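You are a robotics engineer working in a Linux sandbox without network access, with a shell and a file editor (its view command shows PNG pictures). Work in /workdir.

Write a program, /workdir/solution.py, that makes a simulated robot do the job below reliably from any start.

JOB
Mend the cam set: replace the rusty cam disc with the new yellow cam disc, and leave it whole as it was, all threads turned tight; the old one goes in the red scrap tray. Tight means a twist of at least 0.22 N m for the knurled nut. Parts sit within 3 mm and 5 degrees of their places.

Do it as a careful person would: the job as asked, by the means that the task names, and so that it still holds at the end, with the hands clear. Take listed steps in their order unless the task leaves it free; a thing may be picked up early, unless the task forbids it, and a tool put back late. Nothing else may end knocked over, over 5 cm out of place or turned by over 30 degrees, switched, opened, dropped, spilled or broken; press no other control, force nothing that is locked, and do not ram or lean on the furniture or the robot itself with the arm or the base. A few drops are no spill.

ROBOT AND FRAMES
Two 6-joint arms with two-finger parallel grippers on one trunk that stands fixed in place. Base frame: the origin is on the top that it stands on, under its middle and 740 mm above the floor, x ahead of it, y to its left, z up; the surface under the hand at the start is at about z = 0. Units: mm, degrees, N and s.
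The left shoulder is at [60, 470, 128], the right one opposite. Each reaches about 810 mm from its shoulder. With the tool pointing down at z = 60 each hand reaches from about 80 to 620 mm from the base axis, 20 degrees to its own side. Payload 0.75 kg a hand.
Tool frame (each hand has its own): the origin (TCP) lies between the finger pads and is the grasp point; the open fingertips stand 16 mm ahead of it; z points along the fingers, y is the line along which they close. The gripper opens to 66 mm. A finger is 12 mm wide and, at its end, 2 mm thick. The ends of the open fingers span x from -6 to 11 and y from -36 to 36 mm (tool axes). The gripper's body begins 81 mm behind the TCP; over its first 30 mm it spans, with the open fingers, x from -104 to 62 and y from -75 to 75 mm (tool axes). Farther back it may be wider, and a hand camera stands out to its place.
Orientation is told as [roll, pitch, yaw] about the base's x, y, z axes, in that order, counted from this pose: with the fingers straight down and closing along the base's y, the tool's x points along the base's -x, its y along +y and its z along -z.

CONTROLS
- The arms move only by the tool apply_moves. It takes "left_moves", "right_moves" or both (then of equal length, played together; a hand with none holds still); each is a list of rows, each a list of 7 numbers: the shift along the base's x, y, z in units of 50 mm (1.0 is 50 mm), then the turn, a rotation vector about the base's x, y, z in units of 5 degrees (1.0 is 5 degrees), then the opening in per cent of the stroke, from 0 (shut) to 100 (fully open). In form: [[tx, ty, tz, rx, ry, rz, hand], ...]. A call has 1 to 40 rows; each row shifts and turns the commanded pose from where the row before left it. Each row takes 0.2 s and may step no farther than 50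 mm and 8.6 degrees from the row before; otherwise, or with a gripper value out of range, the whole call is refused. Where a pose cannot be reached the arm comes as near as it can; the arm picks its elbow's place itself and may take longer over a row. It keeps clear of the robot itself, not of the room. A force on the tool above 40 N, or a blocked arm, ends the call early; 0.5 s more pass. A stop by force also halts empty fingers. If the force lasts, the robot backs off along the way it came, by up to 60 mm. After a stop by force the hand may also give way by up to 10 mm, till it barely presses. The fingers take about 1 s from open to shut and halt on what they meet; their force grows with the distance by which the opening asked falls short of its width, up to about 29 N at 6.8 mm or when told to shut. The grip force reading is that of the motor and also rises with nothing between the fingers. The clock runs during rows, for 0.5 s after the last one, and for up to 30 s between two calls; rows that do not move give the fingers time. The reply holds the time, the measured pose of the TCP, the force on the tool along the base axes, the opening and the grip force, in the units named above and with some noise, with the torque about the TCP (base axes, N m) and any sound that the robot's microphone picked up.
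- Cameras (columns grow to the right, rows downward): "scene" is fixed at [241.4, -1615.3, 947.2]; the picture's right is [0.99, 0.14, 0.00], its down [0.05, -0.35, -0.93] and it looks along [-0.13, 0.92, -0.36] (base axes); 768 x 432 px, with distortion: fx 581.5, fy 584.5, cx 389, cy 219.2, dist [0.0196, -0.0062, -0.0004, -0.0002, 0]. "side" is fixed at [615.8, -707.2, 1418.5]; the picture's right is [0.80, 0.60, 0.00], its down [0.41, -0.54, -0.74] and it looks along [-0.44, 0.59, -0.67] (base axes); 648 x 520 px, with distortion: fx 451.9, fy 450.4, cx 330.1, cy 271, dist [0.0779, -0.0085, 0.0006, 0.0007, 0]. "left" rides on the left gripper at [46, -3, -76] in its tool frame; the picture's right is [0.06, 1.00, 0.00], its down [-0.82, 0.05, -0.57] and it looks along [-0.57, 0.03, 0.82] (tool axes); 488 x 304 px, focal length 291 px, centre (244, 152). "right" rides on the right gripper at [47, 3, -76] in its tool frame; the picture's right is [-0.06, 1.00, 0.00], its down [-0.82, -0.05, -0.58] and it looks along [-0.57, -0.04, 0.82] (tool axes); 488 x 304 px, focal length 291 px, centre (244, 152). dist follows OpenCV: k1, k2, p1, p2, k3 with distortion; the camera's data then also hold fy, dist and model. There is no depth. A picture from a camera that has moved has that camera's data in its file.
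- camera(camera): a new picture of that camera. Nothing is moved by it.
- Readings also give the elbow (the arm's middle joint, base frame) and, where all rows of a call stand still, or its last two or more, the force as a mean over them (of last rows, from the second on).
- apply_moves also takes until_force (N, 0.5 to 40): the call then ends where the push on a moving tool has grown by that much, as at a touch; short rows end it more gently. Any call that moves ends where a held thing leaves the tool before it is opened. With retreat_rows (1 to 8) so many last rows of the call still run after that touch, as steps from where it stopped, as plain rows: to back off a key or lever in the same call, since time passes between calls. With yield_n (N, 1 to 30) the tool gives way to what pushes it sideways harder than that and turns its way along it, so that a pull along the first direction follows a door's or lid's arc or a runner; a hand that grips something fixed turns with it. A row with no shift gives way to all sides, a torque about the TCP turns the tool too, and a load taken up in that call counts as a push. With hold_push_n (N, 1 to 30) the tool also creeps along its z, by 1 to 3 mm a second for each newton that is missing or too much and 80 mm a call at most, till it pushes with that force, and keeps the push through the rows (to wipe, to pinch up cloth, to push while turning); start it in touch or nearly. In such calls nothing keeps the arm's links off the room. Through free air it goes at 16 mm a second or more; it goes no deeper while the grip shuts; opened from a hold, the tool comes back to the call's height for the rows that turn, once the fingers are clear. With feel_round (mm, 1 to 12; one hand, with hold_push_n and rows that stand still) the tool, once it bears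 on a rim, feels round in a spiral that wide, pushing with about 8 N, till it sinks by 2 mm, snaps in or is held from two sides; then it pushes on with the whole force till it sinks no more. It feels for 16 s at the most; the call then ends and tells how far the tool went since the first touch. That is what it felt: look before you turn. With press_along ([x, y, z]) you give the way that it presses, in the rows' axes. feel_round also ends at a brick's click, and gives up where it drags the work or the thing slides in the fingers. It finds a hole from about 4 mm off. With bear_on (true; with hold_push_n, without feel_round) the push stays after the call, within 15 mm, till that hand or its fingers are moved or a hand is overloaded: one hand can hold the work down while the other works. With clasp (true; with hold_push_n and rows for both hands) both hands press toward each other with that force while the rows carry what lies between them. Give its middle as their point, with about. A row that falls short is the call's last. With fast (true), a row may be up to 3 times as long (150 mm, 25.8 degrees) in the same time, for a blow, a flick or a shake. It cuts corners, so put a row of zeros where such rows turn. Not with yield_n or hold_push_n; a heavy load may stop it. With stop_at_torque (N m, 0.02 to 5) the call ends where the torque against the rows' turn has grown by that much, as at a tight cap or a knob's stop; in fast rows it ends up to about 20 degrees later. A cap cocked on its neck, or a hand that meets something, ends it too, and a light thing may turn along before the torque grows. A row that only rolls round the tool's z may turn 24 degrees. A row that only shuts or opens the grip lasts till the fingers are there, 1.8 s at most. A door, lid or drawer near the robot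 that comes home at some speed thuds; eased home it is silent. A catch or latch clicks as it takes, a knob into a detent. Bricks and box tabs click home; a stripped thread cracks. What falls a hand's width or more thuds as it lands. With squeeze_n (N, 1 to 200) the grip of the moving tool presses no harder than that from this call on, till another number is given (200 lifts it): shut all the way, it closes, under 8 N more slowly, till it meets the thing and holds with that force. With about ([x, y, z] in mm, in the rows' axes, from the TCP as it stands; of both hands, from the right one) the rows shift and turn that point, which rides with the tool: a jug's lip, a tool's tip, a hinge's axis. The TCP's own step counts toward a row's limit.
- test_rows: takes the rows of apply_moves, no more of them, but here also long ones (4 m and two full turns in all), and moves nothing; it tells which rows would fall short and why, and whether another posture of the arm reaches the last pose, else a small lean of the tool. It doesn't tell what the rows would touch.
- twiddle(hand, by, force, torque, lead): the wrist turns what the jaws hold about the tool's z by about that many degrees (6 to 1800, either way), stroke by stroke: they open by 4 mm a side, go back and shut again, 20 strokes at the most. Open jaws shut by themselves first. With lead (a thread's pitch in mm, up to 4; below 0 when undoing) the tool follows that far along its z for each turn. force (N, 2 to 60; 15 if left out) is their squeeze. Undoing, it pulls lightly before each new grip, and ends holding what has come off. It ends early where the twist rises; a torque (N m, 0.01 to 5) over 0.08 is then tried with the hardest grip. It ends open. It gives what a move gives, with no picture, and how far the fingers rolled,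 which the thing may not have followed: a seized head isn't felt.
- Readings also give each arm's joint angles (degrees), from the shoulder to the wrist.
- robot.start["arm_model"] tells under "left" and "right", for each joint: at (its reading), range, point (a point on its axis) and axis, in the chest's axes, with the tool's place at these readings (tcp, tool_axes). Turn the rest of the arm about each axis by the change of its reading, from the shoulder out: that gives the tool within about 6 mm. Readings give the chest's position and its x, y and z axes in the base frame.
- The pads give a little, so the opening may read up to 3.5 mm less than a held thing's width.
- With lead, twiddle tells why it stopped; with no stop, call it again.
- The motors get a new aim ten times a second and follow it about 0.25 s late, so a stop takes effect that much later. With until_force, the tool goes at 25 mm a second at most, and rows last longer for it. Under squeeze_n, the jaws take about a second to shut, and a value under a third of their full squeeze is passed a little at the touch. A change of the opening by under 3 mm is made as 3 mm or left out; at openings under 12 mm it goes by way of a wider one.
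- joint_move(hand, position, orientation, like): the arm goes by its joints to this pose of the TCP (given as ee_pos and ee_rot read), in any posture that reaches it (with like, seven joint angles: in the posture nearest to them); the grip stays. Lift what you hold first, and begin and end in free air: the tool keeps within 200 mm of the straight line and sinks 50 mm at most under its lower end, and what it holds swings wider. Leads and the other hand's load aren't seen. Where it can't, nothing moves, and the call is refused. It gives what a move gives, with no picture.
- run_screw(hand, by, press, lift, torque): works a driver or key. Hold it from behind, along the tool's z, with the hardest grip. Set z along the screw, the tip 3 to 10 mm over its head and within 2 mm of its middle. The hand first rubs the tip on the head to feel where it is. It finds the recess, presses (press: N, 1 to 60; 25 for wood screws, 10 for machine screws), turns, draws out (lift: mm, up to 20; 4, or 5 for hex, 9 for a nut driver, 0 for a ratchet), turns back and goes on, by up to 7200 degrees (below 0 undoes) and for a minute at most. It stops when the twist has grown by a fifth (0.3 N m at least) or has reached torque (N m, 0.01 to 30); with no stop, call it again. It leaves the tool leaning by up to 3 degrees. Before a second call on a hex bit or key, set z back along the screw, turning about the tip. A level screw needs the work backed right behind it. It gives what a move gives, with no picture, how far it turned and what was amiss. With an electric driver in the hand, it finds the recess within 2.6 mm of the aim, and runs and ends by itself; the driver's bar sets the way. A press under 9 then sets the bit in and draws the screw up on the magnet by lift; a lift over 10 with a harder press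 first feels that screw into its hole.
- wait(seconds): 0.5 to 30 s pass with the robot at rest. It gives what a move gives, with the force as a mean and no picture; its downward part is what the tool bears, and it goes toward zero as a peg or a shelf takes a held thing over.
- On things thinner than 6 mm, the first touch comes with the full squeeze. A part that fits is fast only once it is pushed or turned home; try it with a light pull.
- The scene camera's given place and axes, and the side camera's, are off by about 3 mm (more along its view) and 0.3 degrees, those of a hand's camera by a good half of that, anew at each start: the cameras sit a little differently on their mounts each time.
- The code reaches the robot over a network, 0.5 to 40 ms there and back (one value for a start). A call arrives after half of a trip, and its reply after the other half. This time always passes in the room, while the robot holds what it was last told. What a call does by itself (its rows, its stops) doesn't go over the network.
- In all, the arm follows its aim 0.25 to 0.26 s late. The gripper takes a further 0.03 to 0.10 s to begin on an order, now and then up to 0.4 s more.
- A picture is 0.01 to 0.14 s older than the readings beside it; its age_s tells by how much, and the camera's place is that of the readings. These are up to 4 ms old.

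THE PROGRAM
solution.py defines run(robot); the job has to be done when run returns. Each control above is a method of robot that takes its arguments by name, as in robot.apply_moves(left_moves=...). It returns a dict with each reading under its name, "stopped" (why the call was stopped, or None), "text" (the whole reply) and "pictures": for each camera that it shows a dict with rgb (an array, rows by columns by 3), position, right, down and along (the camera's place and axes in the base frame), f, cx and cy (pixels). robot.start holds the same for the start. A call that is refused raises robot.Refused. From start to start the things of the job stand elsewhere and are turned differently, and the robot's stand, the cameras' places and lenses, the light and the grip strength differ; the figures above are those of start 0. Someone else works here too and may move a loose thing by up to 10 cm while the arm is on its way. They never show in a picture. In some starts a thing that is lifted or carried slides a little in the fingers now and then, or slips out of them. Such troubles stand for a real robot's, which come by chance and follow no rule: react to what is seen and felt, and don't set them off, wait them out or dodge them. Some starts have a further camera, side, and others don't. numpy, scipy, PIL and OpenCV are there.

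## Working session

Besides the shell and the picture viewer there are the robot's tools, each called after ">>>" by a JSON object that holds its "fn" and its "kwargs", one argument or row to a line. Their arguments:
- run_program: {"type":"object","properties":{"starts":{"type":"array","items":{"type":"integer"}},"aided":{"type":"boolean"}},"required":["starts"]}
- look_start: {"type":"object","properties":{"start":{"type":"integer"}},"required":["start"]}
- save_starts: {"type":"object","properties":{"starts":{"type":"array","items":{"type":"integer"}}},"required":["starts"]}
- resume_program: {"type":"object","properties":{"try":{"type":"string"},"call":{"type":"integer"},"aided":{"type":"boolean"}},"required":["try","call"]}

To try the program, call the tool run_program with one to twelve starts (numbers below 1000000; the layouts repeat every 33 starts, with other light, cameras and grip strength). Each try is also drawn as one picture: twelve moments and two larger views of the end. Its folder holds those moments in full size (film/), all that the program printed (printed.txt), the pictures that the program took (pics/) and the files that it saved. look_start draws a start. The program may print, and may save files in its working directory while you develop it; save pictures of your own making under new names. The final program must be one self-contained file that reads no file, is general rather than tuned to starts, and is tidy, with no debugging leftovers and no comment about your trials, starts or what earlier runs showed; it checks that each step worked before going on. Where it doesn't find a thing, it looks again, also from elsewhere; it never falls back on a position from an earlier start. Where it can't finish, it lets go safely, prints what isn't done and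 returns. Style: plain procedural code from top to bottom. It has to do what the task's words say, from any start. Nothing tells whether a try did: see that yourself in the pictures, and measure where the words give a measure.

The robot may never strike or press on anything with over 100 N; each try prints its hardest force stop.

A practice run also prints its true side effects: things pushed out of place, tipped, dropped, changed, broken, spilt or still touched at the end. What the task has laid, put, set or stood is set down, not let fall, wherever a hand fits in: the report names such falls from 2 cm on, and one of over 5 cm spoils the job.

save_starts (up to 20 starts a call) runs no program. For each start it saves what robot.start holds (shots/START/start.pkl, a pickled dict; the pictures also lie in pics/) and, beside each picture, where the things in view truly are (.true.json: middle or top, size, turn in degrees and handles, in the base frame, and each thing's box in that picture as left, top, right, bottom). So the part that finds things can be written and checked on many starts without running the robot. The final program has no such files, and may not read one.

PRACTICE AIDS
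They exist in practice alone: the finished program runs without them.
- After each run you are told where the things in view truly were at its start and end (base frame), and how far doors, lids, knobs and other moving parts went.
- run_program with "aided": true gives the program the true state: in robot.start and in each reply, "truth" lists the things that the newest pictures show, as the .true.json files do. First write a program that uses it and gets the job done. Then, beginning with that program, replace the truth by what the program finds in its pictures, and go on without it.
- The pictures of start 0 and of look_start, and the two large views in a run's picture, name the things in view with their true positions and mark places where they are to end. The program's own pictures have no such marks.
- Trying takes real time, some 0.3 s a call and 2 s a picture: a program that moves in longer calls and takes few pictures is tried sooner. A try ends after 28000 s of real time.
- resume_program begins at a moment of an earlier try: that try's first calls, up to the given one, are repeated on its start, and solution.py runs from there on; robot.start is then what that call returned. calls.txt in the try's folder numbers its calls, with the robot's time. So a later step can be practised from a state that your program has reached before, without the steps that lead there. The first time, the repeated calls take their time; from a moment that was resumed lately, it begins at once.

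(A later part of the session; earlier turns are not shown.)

```bash
cd /workdir && sed -n 1000,1525p solution.py
```

```text
    set_fingers(robot, arm, hold["width"] + 12)


def pick_up(robot, world, arm, hold):
    """Takes a part from the table after a last look from right above it. Tells if it was still there."""
    part = hold["part"]
    point, axes = tool_for(hold, part["centre"], part["axes"])
    tune(robot, world, arm, point)
    set_fingers(robot, arm, STROKE, wait=False)
    go_to(robot, world, arm, vantage(point, axes), axes)
    expected = part["axes"]
    if not sight(world, look(robot, arm), part) or np.abs(part["axes"] - expected).max() > 0.25:
        return False
    if np.linalg.norm(tool_for(hold, part["centre"], part["axes"])[0] - point) > 14:
        return False
    set_fingers(robot, arm, hold["width"] + 16, wait=False)
    if not shut_on(robot, arm, hold):
        part["sure"] = False
        raise RuntimeError("the fingers missed it")
    rise(robot, arm, 50)
    return True


def check_hold(robot, arm):
    """Measures how the part sits between the fingers. Tells if it sits well enough to go on the shaft."""
    hold, view = arm["hold"], look(robot, arm)
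    point, axes = view["tool"]
    keyed = SHAPES[hold["part"]["kind"]]["flat"] is not None
    spread = GRIPPED if keyed else GRIPPED[:4] + [1.5, 6]
    found = spot_part(view, hold["part"]["kind"], point + axes @ hold["centre"], axes @ hold["axes"], 10, 12, spread, axes)
    if found is not None:
        hold["centre"], hold["axes"] = axes.T @ (found[0] - point), axes.T @ found[1] if keyed else hold["axes"]
    return found is not None and hold["axes"][2, 2] < -0.97


def parking_poses(world, arm, taker):
    """Free places (top centre, axes) for the held part, the best first, from which the taker can pick it up again."""
    hold, part = arm["hold"], arm["hold"]["part"]
    spots, bare = AREA[::3, ::3].reshape(-1, 3), world["bare"][::3, ::3].ravel() - radius_of(part["kind"])
    room = np.min(list(distances(world, spots + 8 * UP).values()), axis=0) - radius_of(part["kind"])
    cost = (0.5 * np.linalg.norm(spots - world["stack"], axis=1) + np.maximum(40 - bare, 0) + 2.5 * np.maximum(40 - room, 0)
            + sum(np.maximum(np.abs(reach_of(one, spots) - 375) - 85, 0) for one in (arm, taker)) / 2)
    free = (bare > 12) & (room > 14) & (reach_of(taker, spots) < 620) & (reach_of(arm, spots) < 560 + 200 * np.linalg.norm(hold["axes"][2, :2]))
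    order = np.flatnonzero(free)[np.argsort(cost[free])[:120]]
    yaws = np.arange(0, 360, 15)
    centres, axes = spots[order, None] + thickness(part) * UP, turn(2, yaws) @ (MIRROR if np.linalg.det(hold["axes"]) < 0 else np.eye(3))
    ways = tool_axes(np.tile(yaws[::2], 2), np.repeat([0, -24], 12))
    access = np.mean(clearance(world, taker, joints_for(taker, spots[order, None] + 18 * UP + np.zeros((24, 3)), ways), ("table",)) > 5, axis=1)
    points, tools = tool_for(hold, centres, axes)
    q = joints_for(arm, points, tools)
    room = np.minimum(clearance(world, arm, q, ("table",)), clearance(world, arm, joints_for(arm, vantage(points, tools), tools)))
    cost = (cost[order] - 90 * access)[:, None] + rows_needed(arm, arm["q"], q) + 3 * np.maximum(18 - room, 0)
    cost[(room < 5) | (access[:, None] < 0.12)] = np.inf
    return [(centres[i, 0], axes[np.argmin(cost[i])]) for i in np.argsort(cost.min(axis=1)) if np.isfinite(cost[i].min())]


def park(robot, world, arm, taker, seat=None):
    """Sets the held part down on a free place, from which the taker can bring it to its seat, and sees that it lies there."""
    part, poses = arm["hold"]["part"], parking_poses(world, arm, taker)
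    handy = (pose for pose in poses if choose_hold(world, taker, dict(part, centre=pose[0], axes=pose[1]), [0], seat))
    for centre, axes in itertools.chain(itertools.islice(handy, 4), poses[:3]):
        point, tool = tool_for(arm["hold"], centre, axes)
        if not travel(robot, world, arm, point + 24 * UP, tool):
            continue
        if lower_onto(robot, arm, point) > 6.5:
            world["bare"] = np.minimum(world["bare"], np.linalg.norm((AREA - centre)[..., :2], axis=-1) - 40)
            rise(robot, arm, 70)
            check_hold(robot, arm)
            raise RuntimeError("something is in the way on the table")
        let_go(robot, arm)
        part.update(centre=centre, axes=axes)
        rise(robot, arm, point[2] + 20)
        drive(robot, arm, line_to(arm, vantage(point, tool), tool))
        if not sight(world, look(robot, arm), part):
            locate(robot, world, part)
        return
    raise RuntimeError("there is no free place for it")


def bring_near(robot, world, arm, part, seat=None):
    """A hold in which the arm can take a part from the table to its seat. If there is none, an arm first lays it nearer."""
    for _ in range(6):
        for holder in world["arms"]:
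            if holder["hold"]:
                park(robot, world, holder, arm, seat)
        if not part["sure"]:
            locate(robot, world, part)
        if np.linalg.det(part["axes"]) < 0 and seat:
            raise RuntimeError("it lies face down")
        direct = choose_hold(world, arm, part, [0], seat)
        if direct:
            return direct
        ways = [(one, choose_hold(world, one, part, [0, -12, -24, -36, 12, 24])) for one in world["arms"]]
        if not any(hold for _, hold in ways):
            part["sure"] = False
            raise RuntimeError("no hand can get at it")
        mover, hold = min((way for way in ways if way[1]), key=lambda way: way[1]["cost"] - 40 * (way[0] is arm))
        pick_up(robot, world, mover, dict(hold, passing=True))
    raise RuntimeError("it could not be brought within reach")


def fetch(robot, world, arm, part, seat=None):
    """Takes a part from the table in a hold that suits its seat, unless the arm has it so already."""
    for _ in range(5):
        if arm["hold"] and not arm["hold"].get("passing"):
            return
        pick_up(robot, world, arm, bring_near(robot, world, arm, part, seat))
    raise RuntimeError("it could not be taken")


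# ---------------------------------------------------------------- the steps of the job
# Poses for the first look round: swing toward the middle, reach, further turn of the hand, lean.
LOOKOUTS = [(22, 270, 0, 8), (48, 250, 12, 0), (78, 210, 30, 6), (72, 340, -22, 12)]
NUT_TURNS, NUT_TWIST = 5.2, 0.22


def size_up(world, views):
    """Finds the leaflet, the tray and the new disc, and the cam set too while no arm has measured it."""
    if "key" not in world:
        world["stack"] = find_stack(views)[0]
    world["leaflet"] = find_leaflet(views, world["stack"])[0]
    place, yaw, _ = find_tray(views)
    world["tray"] = place + yaw * UP
    world["parts"][-1]["centre"] = find_yellow(views)[0] + 8 * UP


def stroke_range(world, arm):
    """The widest span of yaws through which the hand can turn the nut."""
    yaws = joints(arm["shoulder"], world["stack"], TOOL_DOWN)[0] + np.arange(-150, 151, 5)
    points = world["stack"] + np.array([119, 130])[:, None, None] * UP + np.zeros((len(yaws), 3))
    clear = np.all(clearance(world, arm, joints_for(arm, points, tool_axes(yaws)), ("stack",)) > 6, axis=0)
    ends = np.flatnonzero(np.diff(np.r_[0, clear, 0])).reshape(-1, 2) - [0, 1]
    return max(yaws[ends], key=np.ptp, default=np.zeros(2))


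def look_round(robot, world, _):
    """Finds the things on the table from above, and picks the arm that works on the cam set."""
    views = [dict(make_view(picture), trust=0.3 if name in ("left", "right") else 1.0) for name, picture in robot.start["pictures"].items()]
    size_up(world, views)
    arms = sorted(world["arms"], key=lambda arm: -reach_of(arm, world["stack"]))
    for arm in arms:
        rise(robot, arm, HIGH)
    for arm, other in (arms, arms[::-1]):
        follow(robot, other, [joints(other["shoulder"], *other["home"])])
        inward = -np.sign(arm["shoulder"][1])
        for swing, reach, aside, lean in LOOKOUTS:
            point = arm["shoulder"] * [1, 1, 0] + turn(2, inward * swing) @ [reach, 0, HIGH]
            follow(robot, arm, [joints(arm["shoulder"], point, tool_axes(inward * (swing + aside), lean))])
            learn_from(arm, look(robot, arm))
    world["views"] = [view for view in views if view["trust"] == 1] + [dict(view, trust=0.6) for arm in world["arms"] for view in arm["views"]]
    size_up(world, world["views"])
    for part in world["parts"][:-1]:
        part["centre"] = world["stack"] + (part["seat"] + thickness(part)) * UP
    world["worker"] = max(world["arms"], key=lambda arm: min(np.ptp(stroke_range(world, arm)), 200) - reach_of(arm, world["stack"])
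                          - 0.3 * reach_of(arm, world["parts"][-1]["centre"]))


def measure_set(robot, world, _):
    """Measures the shaft's place and the way its flat faces, and maps the bare table."""
    arm = world["worker"]
    views = study(robot, world, arm, world["stack"] + 90 * UP)
    _, top, axes = match_shape(views, "nut", world["stack"] + 114 * UP, np.eye(3), 60, [0])
    top, _, seen = fit_part(views, "nut", top, axes, [3, 3, 1, 0.05, 0.05, 0.01])
    world["stack"] = top * [1, 1, 0]
    score, centre, axes = match_shape(views, "red", world["stack"] + 92 * UP, np.eye(3), 1, np.arange(0, 360, 4))
    covers = [(world["stack"] + z * UP, radius) for z, radius in ((114, 17), (107, 17), (100, 18.5))]
    axes = fit_part([dict(view, covers=covers) for view in views], "red", centre, axes, [0.3, 0.3, 0.3, 0.05, 0.05, 10])[1]
    if seen < 0.4 or abs(top[2] - 114) > 2.5 or score < 0.05:
        world["stack"] = find_stack(world["views"] + [dict(view, trust=1.0) for view in views])[0]
        raise RuntimeError("the pictures do not show it clearly")
    world["key"], world["nut top"] = turn(2, yaw_of(axes)), top[2]
    for part in world["parts"][:-1]:
        part["centre"], part["axes"] = seat_of(world, part)
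    size_up(world, [view for view in world["views"] if view["trust"] == 1] + [dict(view, trust=0.6) for one in world["arms"] for view in one["views"]])
    world["bare"] = map_bare_table([view for one in world["arms"] for view in one["views"]])


def seat_of(world, part):
    return world["stack"] + (part["seat"] + thickness(part)) * UP, world["key"]


def lay_ready(robot, world, part):
    """Sees to it that the working arm can take the new disc, while there is still room on the table."""
    bring_near(robot, world, world["worker"], part, seat_of(world, part))


def lift_clear(robot, arm, part):
    if part["on_shaft"]:
        rise(robot, arm, CLEAR + 18, 12.0)
        part["on_shaft"] = False


def tray_arm(world):
    return min(world["arms"], key=lambda arm: max(reach_of(arm, world["tray"]), 530) - 10 * (arm is world["worker"]))


def grip_on_shaft(robot, world, part):
    """Grips the uppermost part on the shaft. One that has slipped from the fingers may hang on the shaft's shoulder."""
    arm = world["worker"]
    part["centre"], part["axes"] = seat_of(world, part)
    hold = choose_hold(world, arm, part, [0])
    if hold is None:
        raise RuntimeError("the hand cannot get at it")
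    point, axes = tool_for(hold, part["centre"], part["axes"])
    set_fingers(robot, arm, hold["width"] + 12, wait=False)
    go_to(robot, world, arm, point + (CLEAR - part["seat"]) * UP, axes)
    for bottom in [part["seat"]] if part["sure"] else [SHOULDER, part["seat"]]:
        part["centre"][2] = bottom + thickness(part)
        part["sure"] = shut_on(robot, arm, hold)
        if part["sure"]:
            return
    part["on_shaft"] = not part["slipped"]
    raise RuntimeError("the fingers did not find it on the shaft")


def take_off(robot, world, part):
    if part["on_shaft"] and not part["held"]:
        grip_on_shaft(robot, world, part)
    if part["held"]:
        lift_clear(robot, world["worker"], part)
        park(robot, world, world["worker"], world["worker"], seat_of(world, part))
    elif not part["sure"]:
        locate(robot, world, part)


def aim_at_shaft(robot, world, part, axes):
    """Brings the held part over the shaft and measures how it sits in the hand; if badly, lays it down for a new grip."""
    arm = world["worker"]
    centre = world["stack"] + (CLEAR + thickness(part)) * UP
    if not (travel(robot, world, arm, *tool_for(arm["hold"], centre, axes)) and check_hold(robot, arm)):
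        arm["hold"]["passing"] = True
        raise RuntimeError("it sits badly in the hand")


def slide_down(robot, arm, point):
    """Pushes the held part gently down the shaft for as long as it gives way and runs straight. Tells if it got to its seat."""
    before, gap = tool_now(arm)[0][2] - point[2], feel_down(robot, arm, point, 9)
    while 2.5 < gap < before - 3 and np.linalg.norm((tool_now(arm)[0] - point)[:2]) < 1.6:
        before, gap = gap, feel_down(robot, arm, point, 9)
    return abs(gap) < 2.5


def put_on(robot, world, part):
    """Slides a part down the shaft to its seat, lets go and looks that it lies true."""
    arm = world["worker"]
    centre, axes = seat_of(world, part)
    if part["on_shaft"] and not part["held"]:
        grip_on_shaft(robot, world, part)
    fetch(robot, world, arm, part, (centre, axes))
    for twist in (0, 0, 4, -4):
        lift_clear(robot, arm, part)
        aim_at_shaft(robot, world, part, axes)
        point, tool = tool_for(arm["hold"], centre, turn(2, twist) @ axes)
        settle(robot, arm, point + (THREAD_TOP + 3 - part["seat"]) * UP, tool, 0.9)
        part["on_shaft"] = True
        settle(robot, arm, point + (SHOULDER + 4 - part["seat"]) * UP, tool, 0.9)
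        if slide_down(robot, arm, point):
            break
    else:
        arm["hold"]["passing"] = True
        raise RuntimeError("it does not go down to its seat")
    let_go(robot, arm)
    part.update(centre=centre, axes=axes)
    rise(robot, arm, CLEAR + 18)
    if SHAPES[part["kind"]]["flat"]:
        covers = [(world["stack"] + z * UP, 10) for z in np.arange(centre[2] + 4, THREAD_TOP, 8)]
        view = dict(look_at(robot, world, arm, centre, 170) or look(robot, arm), covers=covers)
        _, found, seen = fit_part([view], part["kind"], centre, axes, [0.7, 0.7, 0.3, 0.05, 0.05, 10])
        if seen < 0.5 or abs(yaw_of(found @ axes.T)) > 3.5:
            raise RuntimeError("it does not lie true")


def grip_nut(robot, world, nut, yaw):
    """Takes the nut where it stands on the thread, with the hand at that yaw."""
    arm = world["worker"]
    hold = {key: values[0] for key, values in holds_for("nut", [0]).items()}
    nut["axes"] = turn(2, yaw)
    point, axes = tool_for(hold, nut["centre"], nut["axes"])
    set_fingers(robot, arm, hold["width"] + 12, wait=False)
    if np.linalg.norm(tool_now(arm)[0] - point) < 8:
        turn_about_shaft(robot, world, hold, yaw_now(arm), yaw, point[2] - 2, 0, fast=True)
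    else:
        go_to(robot, world, arm, point + 22 * UP, axes)
    settle(robot, arm, point, axes, 1.1)
    set_fingers(robot, arm, 0)
    if abs(arm["opening"] - hold["width"] + 1) > 2.5:
        if arm["opening"] < 20:
            nut.update(on_shaft=False, sure=False, slipped=True)
        raise RuntimeError("the fingers missed it")
    arm["hold"], nut["held"] = dict(hold, part=nut), True


def yaw_now(arm):
    """The hand's yaw, counted on through a full turn of the wrist."""
    about = arm["q"][0] - arm["q"][5]
    return about + wrap(yaw_of(tool_now(arm)[1] @ TOOL_DOWN) - about)


def turn_about_shaft(robot, world, hold, first, last, top, lead, **options):
    """Turns the hand from one yaw to another round the nut, whose top begins at that height and follows the lead."""
    arm = world["worker"]
    yaws = np.linspace(first, last, int(abs(last - first) / (23 if options.get("fast") else 8)) + 2)[1:]
    centres = world["stack"] + np.outer(top + lead * (yaws - first) / 360, UP)
    return drive(robot, arm, joints_for(arm, *tool_for(hold, centres, turn(2, yaws))), free=not arm["hold"], **options)


def comes_off(robot, world):
    """Once the nut has had its turns, pulls at it lightly and tells if it follows."""
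    arm = world["worker"]
    point, axes = tool_now(arm)
    if world["undone"] < NUT_TURNS + 0.25:
        return False
    drive(robot, arm, line_to(arm, point + 15 * UP, axes, 4.0), free=False, rest=2)
    if tool_now(arm)[0][2] > point[2] + 4.5:
        return True
    drive(robot, arm, line_to(arm, point, axes), free=False)
    return False


def unscrew(robot, world, nut):
    arm = world["worker"]
    low, high = stroke_range(world, arm)
    while nut["on_shaft"]:
        if nut["held"]:
            let_go(robot, arm)
        if world["undone"] > 2 * NUT_TURNS or high - low < 30:
            raise RuntimeError("it does not come off")
        nut["centre"] = world["stack"] + (114 + PITCH * min(world["undone"], NUT_TURNS)) * UP
        grip_nut(robot, world, nut, low)
        if nut["slipped"] and comes_off(robot, world):
            break
        turn_about_shaft(robot, world, arm["hold"], low, high, nut["centre"][2], PITCH, fast=True)
        world["undone"] += (high - low) / 360
        if comes_off(robot, world):
            break
    take_off(robot, world, nut)


def start_nut(robot, world, nut, yaw):
    """Sets the nut on the end of the thread."""
    arm = world["worker"]
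    fetch(robot, world, arm, nut)
    arm["hold"]["axes"] = TOOL_DOWN
    aim_at_shaft(robot, world, nut, turn(2, yaw))
    nut["centre"] = world["stack"] + (114 + PITCH * NUT_TURNS) * UP
    point, axes = tool_for(arm["hold"], nut["centre"], turn(2, yaw))
    settle(robot, arm, point + 9 * UP, axes, 0.7)
    if abs(lower_onto(robot, arm, point)) > 3:
        raise RuntimeError("it does not sit on the thread")
    nut.update(on_shaft=True, slipped=False)
    world["undone"] = NUT_TURNS


def screw_on(robot, world, nut):
    """Runs the nut down until the twist rises, and looks that it is down on the collar."""
    arm = world["worker"]
    low, high = stroke_range(world, arm)
    if not nut["on_shaft"]:
        start_nut(robot, world, nut, high)
    drags, seated = [], False
    while not seated and world["undone"] > -2:
        nut["centre"] = world["stack"] + (114 + PITCH * max(world["undone"], 0)) * UP
        if not nut["held"]:
            grip_nut(robot, world, nut, high)
        far = world["undone"] > (high - low) / 360 + 0.3
        seated = turn_about_shaft(robot, world, arm["hold"], high, low, nut["centre"][2] - 1.5, PITCH, stop_at_torque=0.2, fast=bool(far))
        drags += [] if seated else [arm["twist"]]
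        world["undone"] -= (high - yaw_now(arm)) / 360
        let_go(robot, arm)
    world["drag"] = np.median(drags or [0.15])
    rise(robot, arm, CLEAR + 28)
    gap = nut_gap(robot, world, (low + high) / 2)
    world["undone"] = max(gap, 0) / PITCH
    if gap > 5.5:
        unscrew(robot, world, nut)
    if gap > 2:
        raise RuntimeError("it is not down on the collar")


def nut_gap(robot, world, yaw):
    """How much higher than at first the nut stands, as seen from two sides."""
    arm, top = world["worker"], world["stack"] + world["nut top"] * UP
    views = [look_at(robot, world, arm, top, 160, yaw + aside) or look(robot, arm) for aside in (-70, 70)]
    fits = [fit_part(views, "nut", top + gap * UP, np.eye(3), [0.5, 0.5, 3, 0.05, 0.05, 0.01]) for gap in (0, 4, 8)]
    return max(fits, key=lambda fit: fit[2])[0][2] - top[2]


def tighten(robot, world, nut):
    """Turns the nut on in small steps until its twist, beyond the drag of free turning, is well over what is asked."""
    arm = world["worker"]
    low, high = stroke_range(world, arm)
    nut["centre"], most = seat_of(world, nut)[0], 0
    grip_nut(robot, world, nut, high)
    for yaw in np.arange(high, max(low, high - 60), -3):
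        turn_about_shaft(robot, world, arm["hold"], yaw, yaw - 3, 114, 0)
        most = max(most, arm["twist"] - world["drag"])
        if most > 1.6 * NUT_TWIST:
            break
    let_go(robot, arm)
    rise(robot, arm, CLEAR + 28)
    if most < 1.3 * NUT_TWIST:
        raise RuntimeError("it is not tight yet")


def look_at_tray(robot, world, arm):
    """Measures the tray anew and gives the picture."""
    for distance in (280, 380):
        view = look_at(robot, world, arm, world["tray"] * [1, 1, 0], distance)
        views = [dict(view, trust=1.0)] if view else []
        place, yaw, score = find_tray(views) if views else (None, 0, 0)
        if score > 0.5:
            moved, world["tray"] = np.linalg.norm((place - world["tray"])[:2]), place + yaw * UP
            if moved < 40:
                return view
        else:
            place, yaw, _ = find_tray(views + [dict(make_view(robot.camera(camera="scene")["pictures"]["scene"]), trust=1.0)])
            world["tray"] = place + yaw * UP
    raise RuntimeError("the tray is not where it was")


def scrap(robot, world, part):
    """Sets the old disc down in the middle of the tray and looks that it lies there."""
    arm = tray_arm(world)
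    tune(robot, world, arm, part["centre"])
    if not part["held"]:
        look_at_tray(robot, world, arm)
    fetch(robot, world, arm, part)
    hold, middle = arm["hold"], world["tray"] * [1, 1, 0] + (TRAY_FLOOR + thickness(part)) * UP
    tools = tool_axes(world["tray"][2] + np.arange(0, 360, 15))
    points = middle - tools @ hold["centre"]
    q = joints_for(arm, points, tools)
    room = np.minimum(clearance(world, arm, q, ("table", "tray")), clearance(world, arm, joints_for(arm, points + 50 * UP, tools)))
    k = np.argmin(rows_needed(arm, arm["q"], q) + 20 * np.abs(np.cos(np.radians(np.arange(0, 360, 15)))) + 1000 * (room < 2))
    if room[k] < 2:
        raise RuntimeError("the hand cannot get at the tray")
    go_to(robot, world, arm, points[k] + 50 * UP, tools[k])
    if lower_onto(robot, arm, points[k]) > 8:
        hold["passing"] = True
        raise RuntimeError("it does not reach the tray's floor")
    let_go(robot, arm)
    rise(robot, arm, 90)
    view = look_at_tray(robot, world, arm)
    score, centre, _ = match_shape([view], "rusty", middle, np.eye(3), 29, np.arange(0, 360, 15))
    if score < 0.3 or to_tray(centre, world["tray"]) > 0:
        part["sure"] = False
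        raise RuntimeError("it is not to be seen in the tray")


def withdraw(robot, world, _):
    for arm in world["arms"]:
        send_home(robot, world, arm)


def recover(robot, world):
    """After a mishap: notes a part that has left the fingers, and takes the hands up out of the way."""
    reply = robot.wait(seconds=1.0)
    for arm in world["arms"]:
        take_readings(arm, reply)
        part = arm["hold"] and arm["hold"]["part"]
        aside = np.linalg.norm((tool_now(arm)[0] - world["stack"])[:2])
        if part and arm["opening"] < arm["hold"]["width"] - 8:
            part.update(sure=False, slipped=True, on_shaft=aside < 22)
            let_go(robot, arm)
        elif part and part["on_shaft"] and part["kind"] == "nut":
            let_go(robot, arm)
        elif not part and arm["grip"] == 0:
            set_fingers(robot, arm, arm["opening"] + 14)
        rise(robot, arm, CLEAR + 28 if aside < 60 else 70)
        if part and part["held"]:
            part["on_shaft"] = False


def persist(robot, world, step, part):
    """Does a step, and begins it anew after each mishap. Tells if it was done."""
    for _ in range(7):
        try:
            step(robot, world, part)
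            return True
        except (RuntimeError, ValueError, robot.Refused) as trouble:
            print(f"{part['name'] if part else 'cam set'}: {trouble}")
        try:
            recover(robot, world)
        except (RuntimeError, robot.Refused) as trouble:
            print(f"while backing off: {trouble}")
    return False


def empty_hands(robot, world, _):
    """Sets down whatever is held: on a free place or, failing that, right below the hand."""
    for arm in world["arms"]:
        if arm["hold"] and not arm["hold"].get("given up"):
            arm["hold"]["given up"] = True
            park(robot, world, arm, arm)
        elif arm["hold"]:
            lower_onto(robot, arm, tool_now(arm)[0] * [1, 1, 0] + FINGERTIP * UP)
            let_go(robot, arm)
            rise(robot, arm, CLEAR + 28)


def make_world(start):
    parts = [{"name": name, "kind": kind, "seat": seat, "on_shaft": kind != "yellow", "sure": kind != "yellow", "held": False,
              "slipped": False, "centre": np.zeros(3), "axes": np.eye(3)} for name, kind, seat in PILE + [("yellow cam disc", "yellow", PILE[-1][2])]]
    return {"arms": [make_arm(start, side) for side in ("left", "right")], "parts": parts, "undone": 0.0}


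def list_steps(world):
    nut, *middle, rusty, yellow = world["parts"]
    return ([("find the things", look_round, None), ("measure the cam set", measure_set, None),
             ("lay the yellow disc ready", lay_ready, yellow), ("unscrew the nut", unscrew, nut)]
            + [("take off the " + part["name"], take_off, part) for part in middle + [rusty]]
            + [("put on the " + part["name"], put_on, part) for part in [yellow] + middle[::-1]]
            + [("screw on the nut", screw_on, nut), ("tighten the nut", tighten, nut), ("put the rusty disc in the tray", scrap, rusty),
               ("take the hands away", withdraw, None)])


def run(robot):
    world = make_world(robot.start)
    steps = list_steps(world)
    while steps and persist(robot, world, *steps[0][1:]):
        steps.pop(0)
    if steps:
        persist(robot, world, empty_hands, None)
        persist(robot, world, withdraw, None)
        print("Not done: " + "; ".join(step[0] for step in steps) + ".")
    else:
        print("The cam set is mended and the rusty disc is in the tray.")
```

```bash
cd /workdir && python - <<'E'
import ast,re
s=open('solution.py').read()
t=ast.parse(s)
names=[]
for n in t.body:
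    if isinstance(n,ast.FunctionDef): names.append(n.name)
    elif isinstance(n,ast.Assign):
        for tg in n.targets:
            for x in ast.walk(tg):
                if isinstance(x,ast.Name): names.append(x.id)
for n in names:
    if len(re.findall(r'\b'+n+r'\b',s))<2: print('unused',n)
import collections
print([k for k,v in collections.Counter(names).items() if v>1])
print([ (i+1,len(l)) for i,l in enumerate(s.splitlines()) if len(l)>150])
print(re.findall(r'open\(|import \w+|pickle|imwrite',s))
E
python -m pyflakes solution.py 2>&1 | head; cd /tmp && python -c "
import importlib.util
sp=importlib.util.spec_from_file_location('s','/workdir/solution.py'); m=importlib.util.module_from_spec(sp); sp.loader.exec_module(m); print('ok')"; mkdir -p /workdir/bak/v1 && cp /workdir/{core,parts,room,motion,survey,handle,job,solution}.py /workdir/bak/v1/
```

```text
unused run
[]
[(509, 151), (550, 156), (854, 156), (1173, 151)]
['import itertools', 'import cv2', 'import numpy', 'import least_squares', 'import dijkstra', 'import cKDTree', 'import Rotation']
python3.13: No module named pyflakes
ok
```

>>> {"fn": "run_program", "kwargs": {
  "starts": [132,135,140,146,153,154,155,156,160,164,157,158]
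}}

```text
start 132: the program ran to its end; ended at 571 s after 424 calls; force stops 0; side effects: none; picture: runs/029_start132/film.png
truly, at the start (base frame, mm): blue cam disc middle [89.0, -119.0, 34.0], turned 85.0 degrees; cam spacer middle [95.0, -114.0, 43.0], turned 85.0 degrees; yellow cam disc middle [171.0, -232.0, 4.0], turned -44.0 degrees; cam spacer middle [95.0, -114.0, 61.0], turned 85.0 degrees; green cam disc middle [95.0, -114.0, 70.0], turned 85.0 degrees; red cam disc middle [99.0, -112.0, 88.0], turned 85.0 degrees; thrust collar middle [95.0, -114.0, 96.0], turned 85.0 degrees; knurled nut middle [95.0, -114.0, 107.0], turned 85.0 degrees; rusty cam disc middle [95.0, -108.0, 52.0], turned 85.0 degrees; scrap top [110.0, 155.0, 4.0], turned 85.0 degrees
truly, at the end (base frame, mm): blue cam disc middle [89.0, -119.0, 34.0], turned 85.0 degrees; cam spacer middle [95.0, -114.0, 43.0], turned 85.0 degrees; yellow cam disc middle [95.0, -108.0, 52.0], turned 85.0 degrees; cam spacer middle [95.0, -114.0, 61.0], turned 85.0 degrees; green cam disc middle [95.0, -114.0, 70.0], turned 84.0 degrees; red cam disc middle [99.0, -112.0, 88.0], turned 84.0 degrees; thrust collar middle [94.0, -115.0, 96.0], turned 85.0 degrees; knurled nut middle [95.0, -114.0, 107.0], turned -76.0 degrees; rusty cam disc middle [102.0, 150.0, 8.0], turned -176.0 degrees; scrap top [110.0, 155.0, 4.0], turned 85.0 degrees
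The cam set is mended and the rusty disc is in the tray.

start 135: the program ran to its end; ended at 647 s after 500 calls; force stops 0; side effects: none; picture: runs/029_start135/film.png
truly, at the start (base frame, mm): blue cam disc middle [94.0, -122.0, 34.0], turned 91.0 degrees; yellow cam disc middle [93.0, -221.0, 4.0], turned -172.0 degrees; green cam disc middle [100.0, -117.0, 70.0], turned 91.0 degrees; red cam disc middle [103.0, -114.0, 88.0], turned 91.0 degrees; thrust collar middle [100.0, -117.0, 96.0], turned 91.0 degrees; knurled nut middle [100.0, -117.0, 107.0], turned 91.0 degrees; rusty cam disc middle [99.0, -110.0, 52.0], turned 91.0 degrees; scrap top [86.0, 153.0, 4.0], turned 91.0 degrees
truly, at the end (base frame, mm): blue cam disc middle [94.0, -122.0, 34.0], turned 91.0 degrees; yellow cam disc middle [99.0, -110.0, 52.0], turned 93.0 degrees; green cam disc middle [100.0, -117.0, 70.0], turned 91.0 degrees; red cam disc middle [104.0, -114.0, 88.0], turned 92.0 degrees; thrust collar middle [99.0, -117.0, 96.0], turned 92.0 degrees; knurled nut middle [100.0, -117.0, 107.0], turned 4.0 degrees; rusty cam disc middle [77.0, 142.0, 8.0], turned -173.0 degrees; scrap top [86.0, 153.0, 4.0], turned 91.0 degrees
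green cam disc: stopped in row 5 (right hand): the held thing left the tool; the commanded pose is now the measured one
green cam disc: it does not lie true
upper spacer: stopped in row 5 (right hand): the held thing left the tool; the commanded pose is now the measured one
The cam set is mended and the rusty disc is in the tray.

start 140: the program ran to its end; ended at 559 s after 415 calls; force stops 0; side effects: none; picture: runs/029_start140/film.png
truly, at the start (base frame, mm): blue cam disc middle [192.0, -157.0, 34.0], turned -45.0 degrees; cam spacer middle [192.0, -165.0, 43.0], turned -45.0 degrees; yellow cam disc middle [265.0, -26.0, 4.0], turned -166.0 degrees; cam spacer middle [192.0, -165.0, 61.0], turned -45.0 degrees; green cam disc middle [192.0, -165.0, 70.0], turned -45.0 degrees; cam spacer middle [192.0, -165.0, 79.0], turned -45.0 degrees; red cam disc middle [191.0, -170.0, 88.0], turned -45.0 degrees; thrust collar middle [192.0, -165.0, 96.0], turned -45.0 degrees; knurled nut middle [192.0, -165.0, 107.0], turned -45.0 degrees; rusty cam disc middle [196.0, -170.0, 52.0], turned -45.0 degrees; scrap top [388.0, -351.0, 4.0], turned -45.0 degrees; red scrap tray middle [388.0, -351.0, 15.0], turned -45.0 degrees
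truly, at the end (base frame, mm): blue cam disc middle [192.0, -157.0, 34.0], turned -45.0 degrees; cam spacer middle [192.0, -165.0, 43.0], turned -46.0 degrees; yellow cam disc middle [196.0, -170.0, 52.0], turned -45.0 degrees; cam spacer middle [192.0, -165.0, 61.0], turned -43.0 degrees; green cam disc middle [192.0, -165.0, 70.0], turned -45.0 degrees; cam spacer middle [191.0, -165.0, 79.0], turned -45.0 degrees; red cam disc middle [191.0, -170.0, 88.0], turned -45.0 degrees; thrust collar middle [192.0, -165.0, 96.0], turned -42.0 degrees; knurled nut middle [192.0, -165.0, 107.0], turned -27.0 degrees; rusty cam disc middle [375.0, -350.0, 8.0], turned -141.0 degrees; scrap top [388.0, -351.0, 4.0], turned -45.0 degrees; red scrap tray middle [388.0, -351.0, 15.0], turned -45.0 degrees
thrust collar: stopped in row 3 (right hand): the held thing left the tool; the commanded pose is now the measured one
The cam set is mended and the rusty disc is in the tray.

start 146: the program ran to its end; ended at 604 s after 460 calls; force stops 0; side effects: none; picture: runs/029_start146/film.png
truly, at the start (base frame, mm): blue cam disc middle [103.0, -40.0, 34.0], turned 93.0 degrees; yellow cam disc middle [14.0, -116.0, 4.0], turned -154.0 degrees; green cam disc middle [108.0, -34.0, 70.0], turned 93.0 degrees; red cam disc middle [112.0, -31.0, 88.0], turned 93.0 degrees; thrust collar middle [108.0, -34.0, 96.0], turned 93.0 degrees; knurled nut middle [108.0, -34.0, 107.0], turned 93.0 degrees; rusty cam disc middle [107.0, -28.0, 52.0], turned 93.0 degrees; scrap top [83.0, 235.0, 4.0], turned 93.0 degrees; red scrap tray middle [83.0, 235.0, 15.0], turned 93.0 degrees
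truly, at the end (base frame, mm): blue cam disc middle [102.0, -40.0, 34.0], turned 93.0 degrees; yellow cam disc middle [107.0, -28.0, 52.0], turned 95.0 degrees; green cam disc middle [108.0, -34.0, 70.0], turned 94.0 degrees; red cam disc middle [112.0, -31.0, 88.0], turned 94.0 degrees; thrust collar middle [107.0, -35.0, 96.0], turned 93.0 degrees; knurled nut middle [108.0, -34.0, 107.0], turned -44.0 degrees; rusty cam disc middle [74.0, 226.0, 8.0], turned -175.0 degrees; scrap top [83.0, 234.0, 4.0], turned 93.0 degrees; red scrap tray middle [83.0, 234.0, 15.0], turned 93.0 degrees
The cam set is mended and the rusty disc is in the tray.

start 153: the program ran to its end; ended at 287 s after 218 calls; force stops 0; side effects: none; picture: runs/029_start153/film.png
truly, at the start (base frame, mm): blue cam disc middle [131.0, -13.0, 34.0], turned 43.0 degrees; yellow cam disc middle [52.0, -100.0, 4.0], turned -110.0 degrees; green cam disc middle [138.0, -13.0, 70.0], turned 43.0 degrees; red cam disc middle [143.0, -14.0, 88.0], turned 43.0 degrees; thrust collar middle [138.0, -13.0, 96.0], turned 43.0 degrees; knurled nut middle [138.0, -13.0, 107.0], turned 43.0 degrees; rusty cam disc middle [143.0, -9.0, 52.0], turned 43.0 degrees; scrap top [328.0, 179.0, 4.0], turned 43.0 degrees; red scrap tray middle [328.0, 179.0, 15.0], turned 43.0 degrees
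truly, at the end (base frame, mm): blue cam disc middle [131.0, -13.0, 34.0], turned 43.0 degrees; cam spacer middle [138.0, -13.0, 43.0], turned 43.0 degrees; yellow cam disc middle [52.0, -100.0, 4.0], turned -110.0 degrees; cam spacer middle [260.0, -34.0, 5.0], turned 59.0 degrees; green cam disc middle [240.0, -200.0, 4.0], turned 74.0 degrees; cam spacer middle [91.0, -179.0, 5.0], turned 25.0 degrees; red cam disc middle [337.0, -101.0, 4.0], turned -1.0 degrees; thrust collar middle [243.0, -110.0, 4.0], turned 13.0 degrees; knurled nut middle [164.0, -153.0, 7.0], turned -42.0 degrees; rusty cam disc middle [6.0, -190.0, 4.0], turned 43.0 degrees; scrap top [328.0, 179.0, 4.0], turned 43.0 degrees; red scrap tray middle [328.0, 179.0, 15.0], turned 43.0 degrees
yellow cam disc: the right arm fell short
yellow cam disc: the right arm fell short
yellow cam disc: the right arm fell short
yellow cam disc: the right arm fell short
yellow cam disc: the right arm fell short
yellow cam disc: the right arm fell short
yellow cam disc: the right arm fell short
Not done: put on the yellow cam disc; put on the lower spacer; put on the green cam disc; put on the upper spacer; put on the red cam disc; put on the thrust collar; screw on the nut; tighten the nut; put the rusty disc in the tray; take the hands away.

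start 154: the program ran to its end; ended at 608 s after 435 calls; force stops 0; side effects: none; picture: runs/029_start154/film.png
truly, at the start (base frame, mm): blue cam disc middle [125.0, -75.0, 34.0], turned 85.0 degrees; cam spacer middle [131.0, -70.0, 43.0], turned 85.0 degrees; yellow cam disc middle [128.0, -179.0, 4.0], turned -144.0 degrees; green cam disc middle [131.0, -70.0, 70.0], turned 85.0 degrees; red cam disc middle [135.0, -68.0, 88.0], turned 85.0 degrees; thrust collar middle [131.0, -70.0, 96.0], turned 85.0 degrees; knurled nut middle [131.0, -70.0, 107.0], turned 85.0 degrees; rusty cam disc middle [131.0, -64.0, 52.0], turned 85.0 degrees; scrap top [146.0, 199.0, 4.0], turned 85.0 degrees; red scrap tray middle [146.0, 199.0, 15.0], turned 85.0 degrees
truly, at the end (base frame, mm): blue cam disc middle [125.0, -75.0, 34.0], turned 85.0 degrees; cam spacer middle [131.0, -70.0, 43.0], turned 84.0 degrees; yellow cam disc middle [131.0, -64.0, 52.0], turned 84.0 degrees; green cam disc middle [131.0, -71.0, 70.0], turned 84.0 degrees; red cam disc middle [135.0, -68.0, 88.0], turned 84.0 degrees; thrust collar middle [131.0, -70.0, 96.0], turned 84.0 degrees; knurled nut middle [131.0, -70.0, 107.0], turned -34.0 degrees; rusty cam disc middle [134.0, 193.0, 8.0], turned 176.0 degrees; scrap top [146.0, 199.0, 4.0], turned 85.0 degrees; red scrap tray middle [146.0, 199.0, 15.0], turned 85.0 degrees
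The cam set is mended and the rusty disc is in the tray.

start 155: the program ran to its end; ended at 542 s after 401 calls; force stops 0; side effects: none; picture: runs/029_start155/film.png
truly, at the start (base frame, mm): blue cam disc middle [189.0, -154.0, 34.0], turned -49.0 degrees; yellow cam disc middle [144.0, -53.0, 4.0], turned -118.0 degrees; green cam disc middle [189.0, -161.0, 70.0], turned -49.0 degrees; red cam disc middle [188.0, -166.0, 88.0], turned -49.0 degrees; thrust collar middle [189.0, -161.0, 96.0], turned -49.0 degrees; knurled nut middle [189.0, -161.0, 107.0], turned -49.0 degrees; rusty cam disc middle [193.0, -166.0, 52.0], turned -49.0 degrees; scrap top [373.0, -359.0, 4.0], turned -49.0 degrees; red scrap tray middle [373.0, -359.0, 15.0], turned -49.0 degrees; leaflet middle [407.0, -56.0, 133.0], turned -42.0 degrees
truly, at the end (base frame, mm): blue cam disc middle [189.0, -154.0, 34.0], turned -49.0 degrees; yellow cam disc middle [193.0, -166.0, 52.0], turned -51.0 degrees; green cam disc middle [188.0, -161.0, 70.0], turned -49.0 degrees; red cam disc middle [187.0, -166.0, 88.0], turned -49.0 degrees; thrust collar middle [189.0, -162.0, 96.0], turned -50.0 degrees; knurled nut middle [189.0, -161.0, 107.0], turned -79.0 degrees; rusty cam disc middle [358.0, -363.0, 8.0], turned -136.0 degrees; scrap top [373.0, -359.0, 4.0], turned -49.0 degrees; red scrap tray middle [373.0, -359.0, 15.0], turned -49.0 degrees
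The cam set is mended and the rusty disc is in the tray.

start 156: the program ran to its end; ended at 608 s after 432 calls; force stops 0; side effects: none; picture: runs/029_start156/film.png
truly, at the start (base frame, mm): blue cam disc middle [124.0, -13.0, 34.0], turned 38.0 degrees; cam spacer middle [132.0, -14.0, 43.0], turned 38.0 degrees; yellow cam disc middle [157.0, -150.0, 4.0], turned -54.0 degrees; green cam disc middle [132.0, -14.0, 70.0], turned 38.0 degrees; red cam disc middle [136.0, -16.0, 88.0], turned 38.0 degrees; thrust collar middle [132.0, -14.0, 96.0], turned 38.0 degrees; knurled nut middle [132.0, -14.0, 107.0], turned 38.0 degrees; rusty cam disc middle [137.0, -10.0, 52.0], turned 38.0 degrees; scrap top [338.0, 160.0, 4.0], turned 38.0 degrees; red scrap tray middle [338.0, 160.0, 15.0], turned 38.0 degrees
truly, at the end (base frame, mm): blue cam disc middle [124.0, -13.0, 34.0], turned 38.0 degrees; cam spacer middle [132.0, -14.0, 43.0], turned 38.0 degrees; yellow cam disc middle [137.0, -10.0, 52.0], turned 38.0 degrees; green cam disc middle [131.0, -15.0, 70.0], turned 38.0 degrees; red cam disc middle [136.0, -16.0, 88.0], turned 37.0 degrees; thrust collar middle [132.0, -15.0, 96.0], turned 37.0 degrees; knurled nut middle [132.0, -14.0, 107.0], turned -112.0 degrees; rusty cam disc middle [345.0, 154.0, 8.0], turned -54.0 degrees; scrap top [338.0, 160.0, 4.0], turned 38.0 degrees; red scrap tray middle [338.0, 160.0, 15.0], turned 38.0 degrees
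The cam set is mended and the rusty disc is in the tray.

start 160: the program ran to its end; ended at 685 s after 506 calls; force stops 0; side effects: none; picture: runs/029_start160/film.png
truly, at the start (base frame, mm): blue cam disc middle [336.0, -58.0, 34.0], turned 136.0 degrees; yellow cam disc middle [397.0, -146.0, 4.0], turned 28.0 degrees; green cam disc middle [336.0, -50.0, 70.0], turned 136.0 degrees; red cam disc middle [336.0, -45.0, 88.0], turned 136.0 degrees; thrust collar middle [336.0, -50.0, 96.0], turned 136.0 degrees; knurled nut middle [336.0, -50.0, 107.0], turned 136.0 degrees; rusty cam disc middle [331.0, -45.0, 52.0], turned 136.0 degrees; scrap top [133.0, 129.0, 4.0], turned 136.0 degrees; leaflet middle [245.0, -337.0, 133.0], turned 151.0 degrees; red scrap tray middle [133.0, 129.0, 15.0], turned 136.0 degrees
truly, at the end (base frame, mm): blue cam disc middle [336.0, -58.0, 34.0], turned 136.0 degrees; yellow cam disc middle [331.0, -45.0, 52.0], turned 137.0 degrees; green cam disc middle [336.0, -50.0, 70.0], turned 137.0 degrees; red cam disc middle [336.0, -45.0, 88.0], turned 136.0 degrees; thrust collar middle [335.0, -50.0, 96.0], turned 138.0 degrees; knurled nut middle [336.0, -50.0, 107.0], turned 52.0 degrees; rusty cam disc middle [139.0, 125.0, 8.0], turned 48.0 degrees; scrap top [133.0, 129.0, 4.0], turned 136.0 degrees; leaflet middle [245.0, -337.0, 133.0], turned 151.0 degrees
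green cam disc: it does not lie true
The cam set is mended and the rusty disc is in the tray.

start 164: the program ran to its end; ended at 815 s after 608 calls; force stops 0; side effects: none; picture: runs/029_start164/film.png
truly, at the start (base frame, mm): blue cam disc middle [115.0, -102.0, 34.0], turned 88.0 degrees; yellow cam disc middle [0.0, -233.0, 4.0], turned 105.0 degrees; green cam disc middle [121.0, -97.0, 70.0], turned 88.0 degrees; red cam disc middle [125.0, -94.0, 88.0], turned 88.0 degrees; thrust collar middle [121.0, -97.0, 96.0], turned 88.0 degrees; knurled nut middle [121.0, -97.0, 107.0], turned 88.0 degrees; rusty cam disc middle [121.0, -90.0, 52.0], turned 88.0 degrees; scrap top [120.0, 173.0, 4.0], turned 88.0 degrees
truly, at the end (base frame, mm): blue cam disc middle [115.0, -102.0, 34.0], turned 88.0 degrees; yellow cam disc middle [121.0, -90.0, 52.0], turned 89.0 degrees; green cam disc middle [121.0, -97.0, 70.0], turned 88.0 degrees; red cam disc middle [125.0, -94.0, 88.0], turned 88.0 degrees; thrust collar middle [121.0, -97.0, 96.0], turned 88.0 degrees; knurled nut middle [121.0, -97.0, 107.0], turned -103.0 degrees; rusty cam disc middle [124.0, 176.0, 8.0], turned -178.0 degrees; scrap top [127.0, 180.0, 4.0], turned 88.0 degrees
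knurled nut: the fingers missed it
The cam set is mended and the rusty disc is in the tray.

start 157: the program ran to its end; ended at 645 s after 468 calls; force stops 0; side effects: none; picture: runs/029_start157/film.png
truly, at the start (base frame, mm): blue cam disc middle [338.0, 84.0, 34.0], turned 46.0 degrees; cam spacer middle [346.0, 84.0, 43.0], turned 46.0 degrees; yellow cam disc middle [322.0, -38.0, 4.0], turned -76.0 degrees; green cam disc middle [346.0, 84.0, 70.0], turned 46.0 degrees; red cam disc middle [351.0, 83.0, 88.0], turned 46.0 degrees; thrust collar middle [346.0, 84.0, 96.0], turned 46.0 degrees; knurled nut middle [346.0, 84.0, 107.0], turned 46.0 degrees; rusty cam disc middle [350.0, 89.0, 52.0], turned 46.0 degrees; scrap top [528.0, 284.0, 4.0], turned 46.0 degrees; leaflet middle [179.0, 228.0, 133.0], turned 40.0 degrees; red scrap tray middle [528.0, 284.0, 15.0], turned 46.0 degrees
truly, at the end (base frame, mm): blue cam disc middle [338.0, 84.0, 34.0], turned 46.0 degrees; cam spacer middle [346.0, 84.0, 43.0], turned 46.0 degrees; yellow cam disc middle [351.0, 89.0, 52.0], turned 47.0 degrees; green cam disc middle [346.0, 84.0, 70.0], turned 46.0 degrees; red cam disc middle [350.0, 83.0, 88.0], turned 46.0 degrees; thrust collar middle [345.0, 84.0, 96.0], turned 45.0 degrees; knurled nut middle [346.0, 84.0, 107.0], turned 51.0 degrees; rusty cam disc middle [528.0, 297.0, 8.0], turned 137.0 degrees; scrap top [528.0, 284.0, 4.0], turned 46.0 degrees; leaflet middle [179.0, 228.0, 133.0], turned 40.0 degrees; red scrap tray middle [528.0, 284.0, 15.0], turned 46.0 degrees
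The cam set is mended and the rusty disc is in the tray.

start 158: the program ran to its end; ended at 662 s after 481 calls; force stops 0; side effects: none; picture: runs/029_start158/film.png
truly, at the start (base frame, mm): blue cam disc middle [347.0, -117.0, 34.0], turned 137.0 degrees; yellow cam disc middle [459.0, -50.0, 4.0], turned -115.0 degrees; green cam disc middle [347.0, -109.0, 70.0], turned 137.0 degrees; red cam disc middle [348.0, -104.0, 88.0], turned 137.0 degrees; thrust collar middle [347.0, -109.0, 96.0], turned 137.0 degrees; knurled nut middle [347.0, -109.0, 107.0], turned 137.0 degrees; rusty cam disc middle [342.0, -105.0, 52.0], turned 137.0 degrees; scrap top [142.0, 67.0, 4.0], turned 137.0 degrees; leaflet middle [217.0, -281.0, 133.0], turned 145.0 degrees; red scrap tray middle [142.0, 67.0, 15.0], turned 137.0 degrees
truly, at the end (base frame, mm): blue cam disc middle [347.0, -117.0, 34.0], turned 137.0 degrees; yellow cam disc middle [342.0, -105.0, 52.0], turned 139.0 degrees; green cam disc middle [347.0, -109.0, 70.0], turned 138.0 degrees; red cam disc middle [348.0, -104.0, 88.0], turned 137.0 degrees; thrust collar middle [347.0, -109.0, 96.0], turned 122.0 degrees; knurled nut middle [347.0, -109.0, 107.0], turned 125.0 degrees; rusty cam disc middle [146.0, 65.0, 8.0], turned 47.0 degrees; scrap top [142.0, 67.0, 4.0], turned 137.0 degrees; leaflet middle [217.0, -281.0, 133.0], turned 145.0 degrees
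thrust collar: stopped in row 6 (right hand): the held thing left the tool; the commanded pose is now the measured one
The cam set is mended and the rusty disc is in the tray.
```

```bash
cd /workdir; ls runs/029_start153 runs/029_start153/pics | head -60; tail -32 runs/029_start153/calls.txt | cut -c1-400; cat tmp/tr.py
```

```text
runs/029_start153:
calls.txt
film
film.png
pics
printed.txt
solution.py

runs/029_start153/pics:
000_left.json
000_left.png
000_right.json
000_right.png
000_scene.json
000_scene.png
000_side.json
000_side.png
007_left.json
007_left.png
011_left.json
011_left.png
014_left.json
014_left.png
018_left.json
018_left.png
023_right.json
023_right.png
026_right.json
026_right.png
030_right.json
030_right.png
033_right.json
033_right.png
037_right.json
037_right.png
040_right.json
040_right.png
044_right.json
044_right.png
047_right.json
047_right.png
051_right.json
051_right.png
054_right.json
054_right.png
112_right.json
112_right.png
129_right.json
129_right.png
145_right.json
145_right.png
161_right.json
161_right.png
176_right.json
176_right.png
192_right.json
192_right.png
205_right.json
205_right.png
208_right.json
187 256.7 s apply_moves
188 257.5 s apply_moves
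189 258.5 s wait
190 258.5 s camera
191 259.4 s apply_moves
192 260.9 s wait
193 262.1 s apply_moves
194 262.8 s apply_moves
195 263.8 s wait
196 263.8 s camera
197 264.8 s apply_moves
198 266.3 s wait
199 267.4 s apply_moves
200 268.1 s apply_moves
201 269.1 s wait
202 269.1 s camera
203 270.1 s apply_moves
204 271.6 s wait
205 272.7 s apply_moves
206 273.4 s apply_moves
207 274.4 s wait
208 274.4 s camera
209 275.6 s apply_moves
210 277.1 s wait
211 278.2 s apply_moves
212 279.0 s apply_moves
213 280.0 s wait
214 280.0 s camera
215 280.9 s apply_moves
216 282.4 s wait
217 283.6 s apply_moves
218 287.5 s apply_moves
import sys; sys.path.insert(0,'/workdir')
from harness import *
np.set_printoptions(precision=1,suppress=True,linewidth=220)
run,a,b=sys.argv[1],int(sys.argv[2]),int(sys.argv[3]); prev={}
for n,name,kw,r,who in load(run+'/trace'):
    side='left' if 'left_moves' in kw else 'right' if 'right_moves' in kw else side
    rows=np.array(kw.get(side+'_moves',[[0]*7]),float); p=np.array(r[side+'_ee_pos'])
    if a<=n<=b: print(n,'%.1f'%r['time'],who[0][:9],side[0],len(rows),'cmd',rows[:,:3].sum(0)*50,'rot',rows[:,3:6].sum(0)*5,'g%.0f'%rows[-1,6],'got',p-prev.get(side,p),'z',p[2],'rpy',np.array(r[side+'_ee_rot']),'F',np.array(r[side+'_contact_force']),'op',r[side+'_opening'],r[side+'_grip_force'],'S' if r['stopped'] else '', 'LIM' if 'joints allow' in r['text'] else '')
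    prev={s:np.array(r[s+'_ee_pos']) for s in('left','right')}
```

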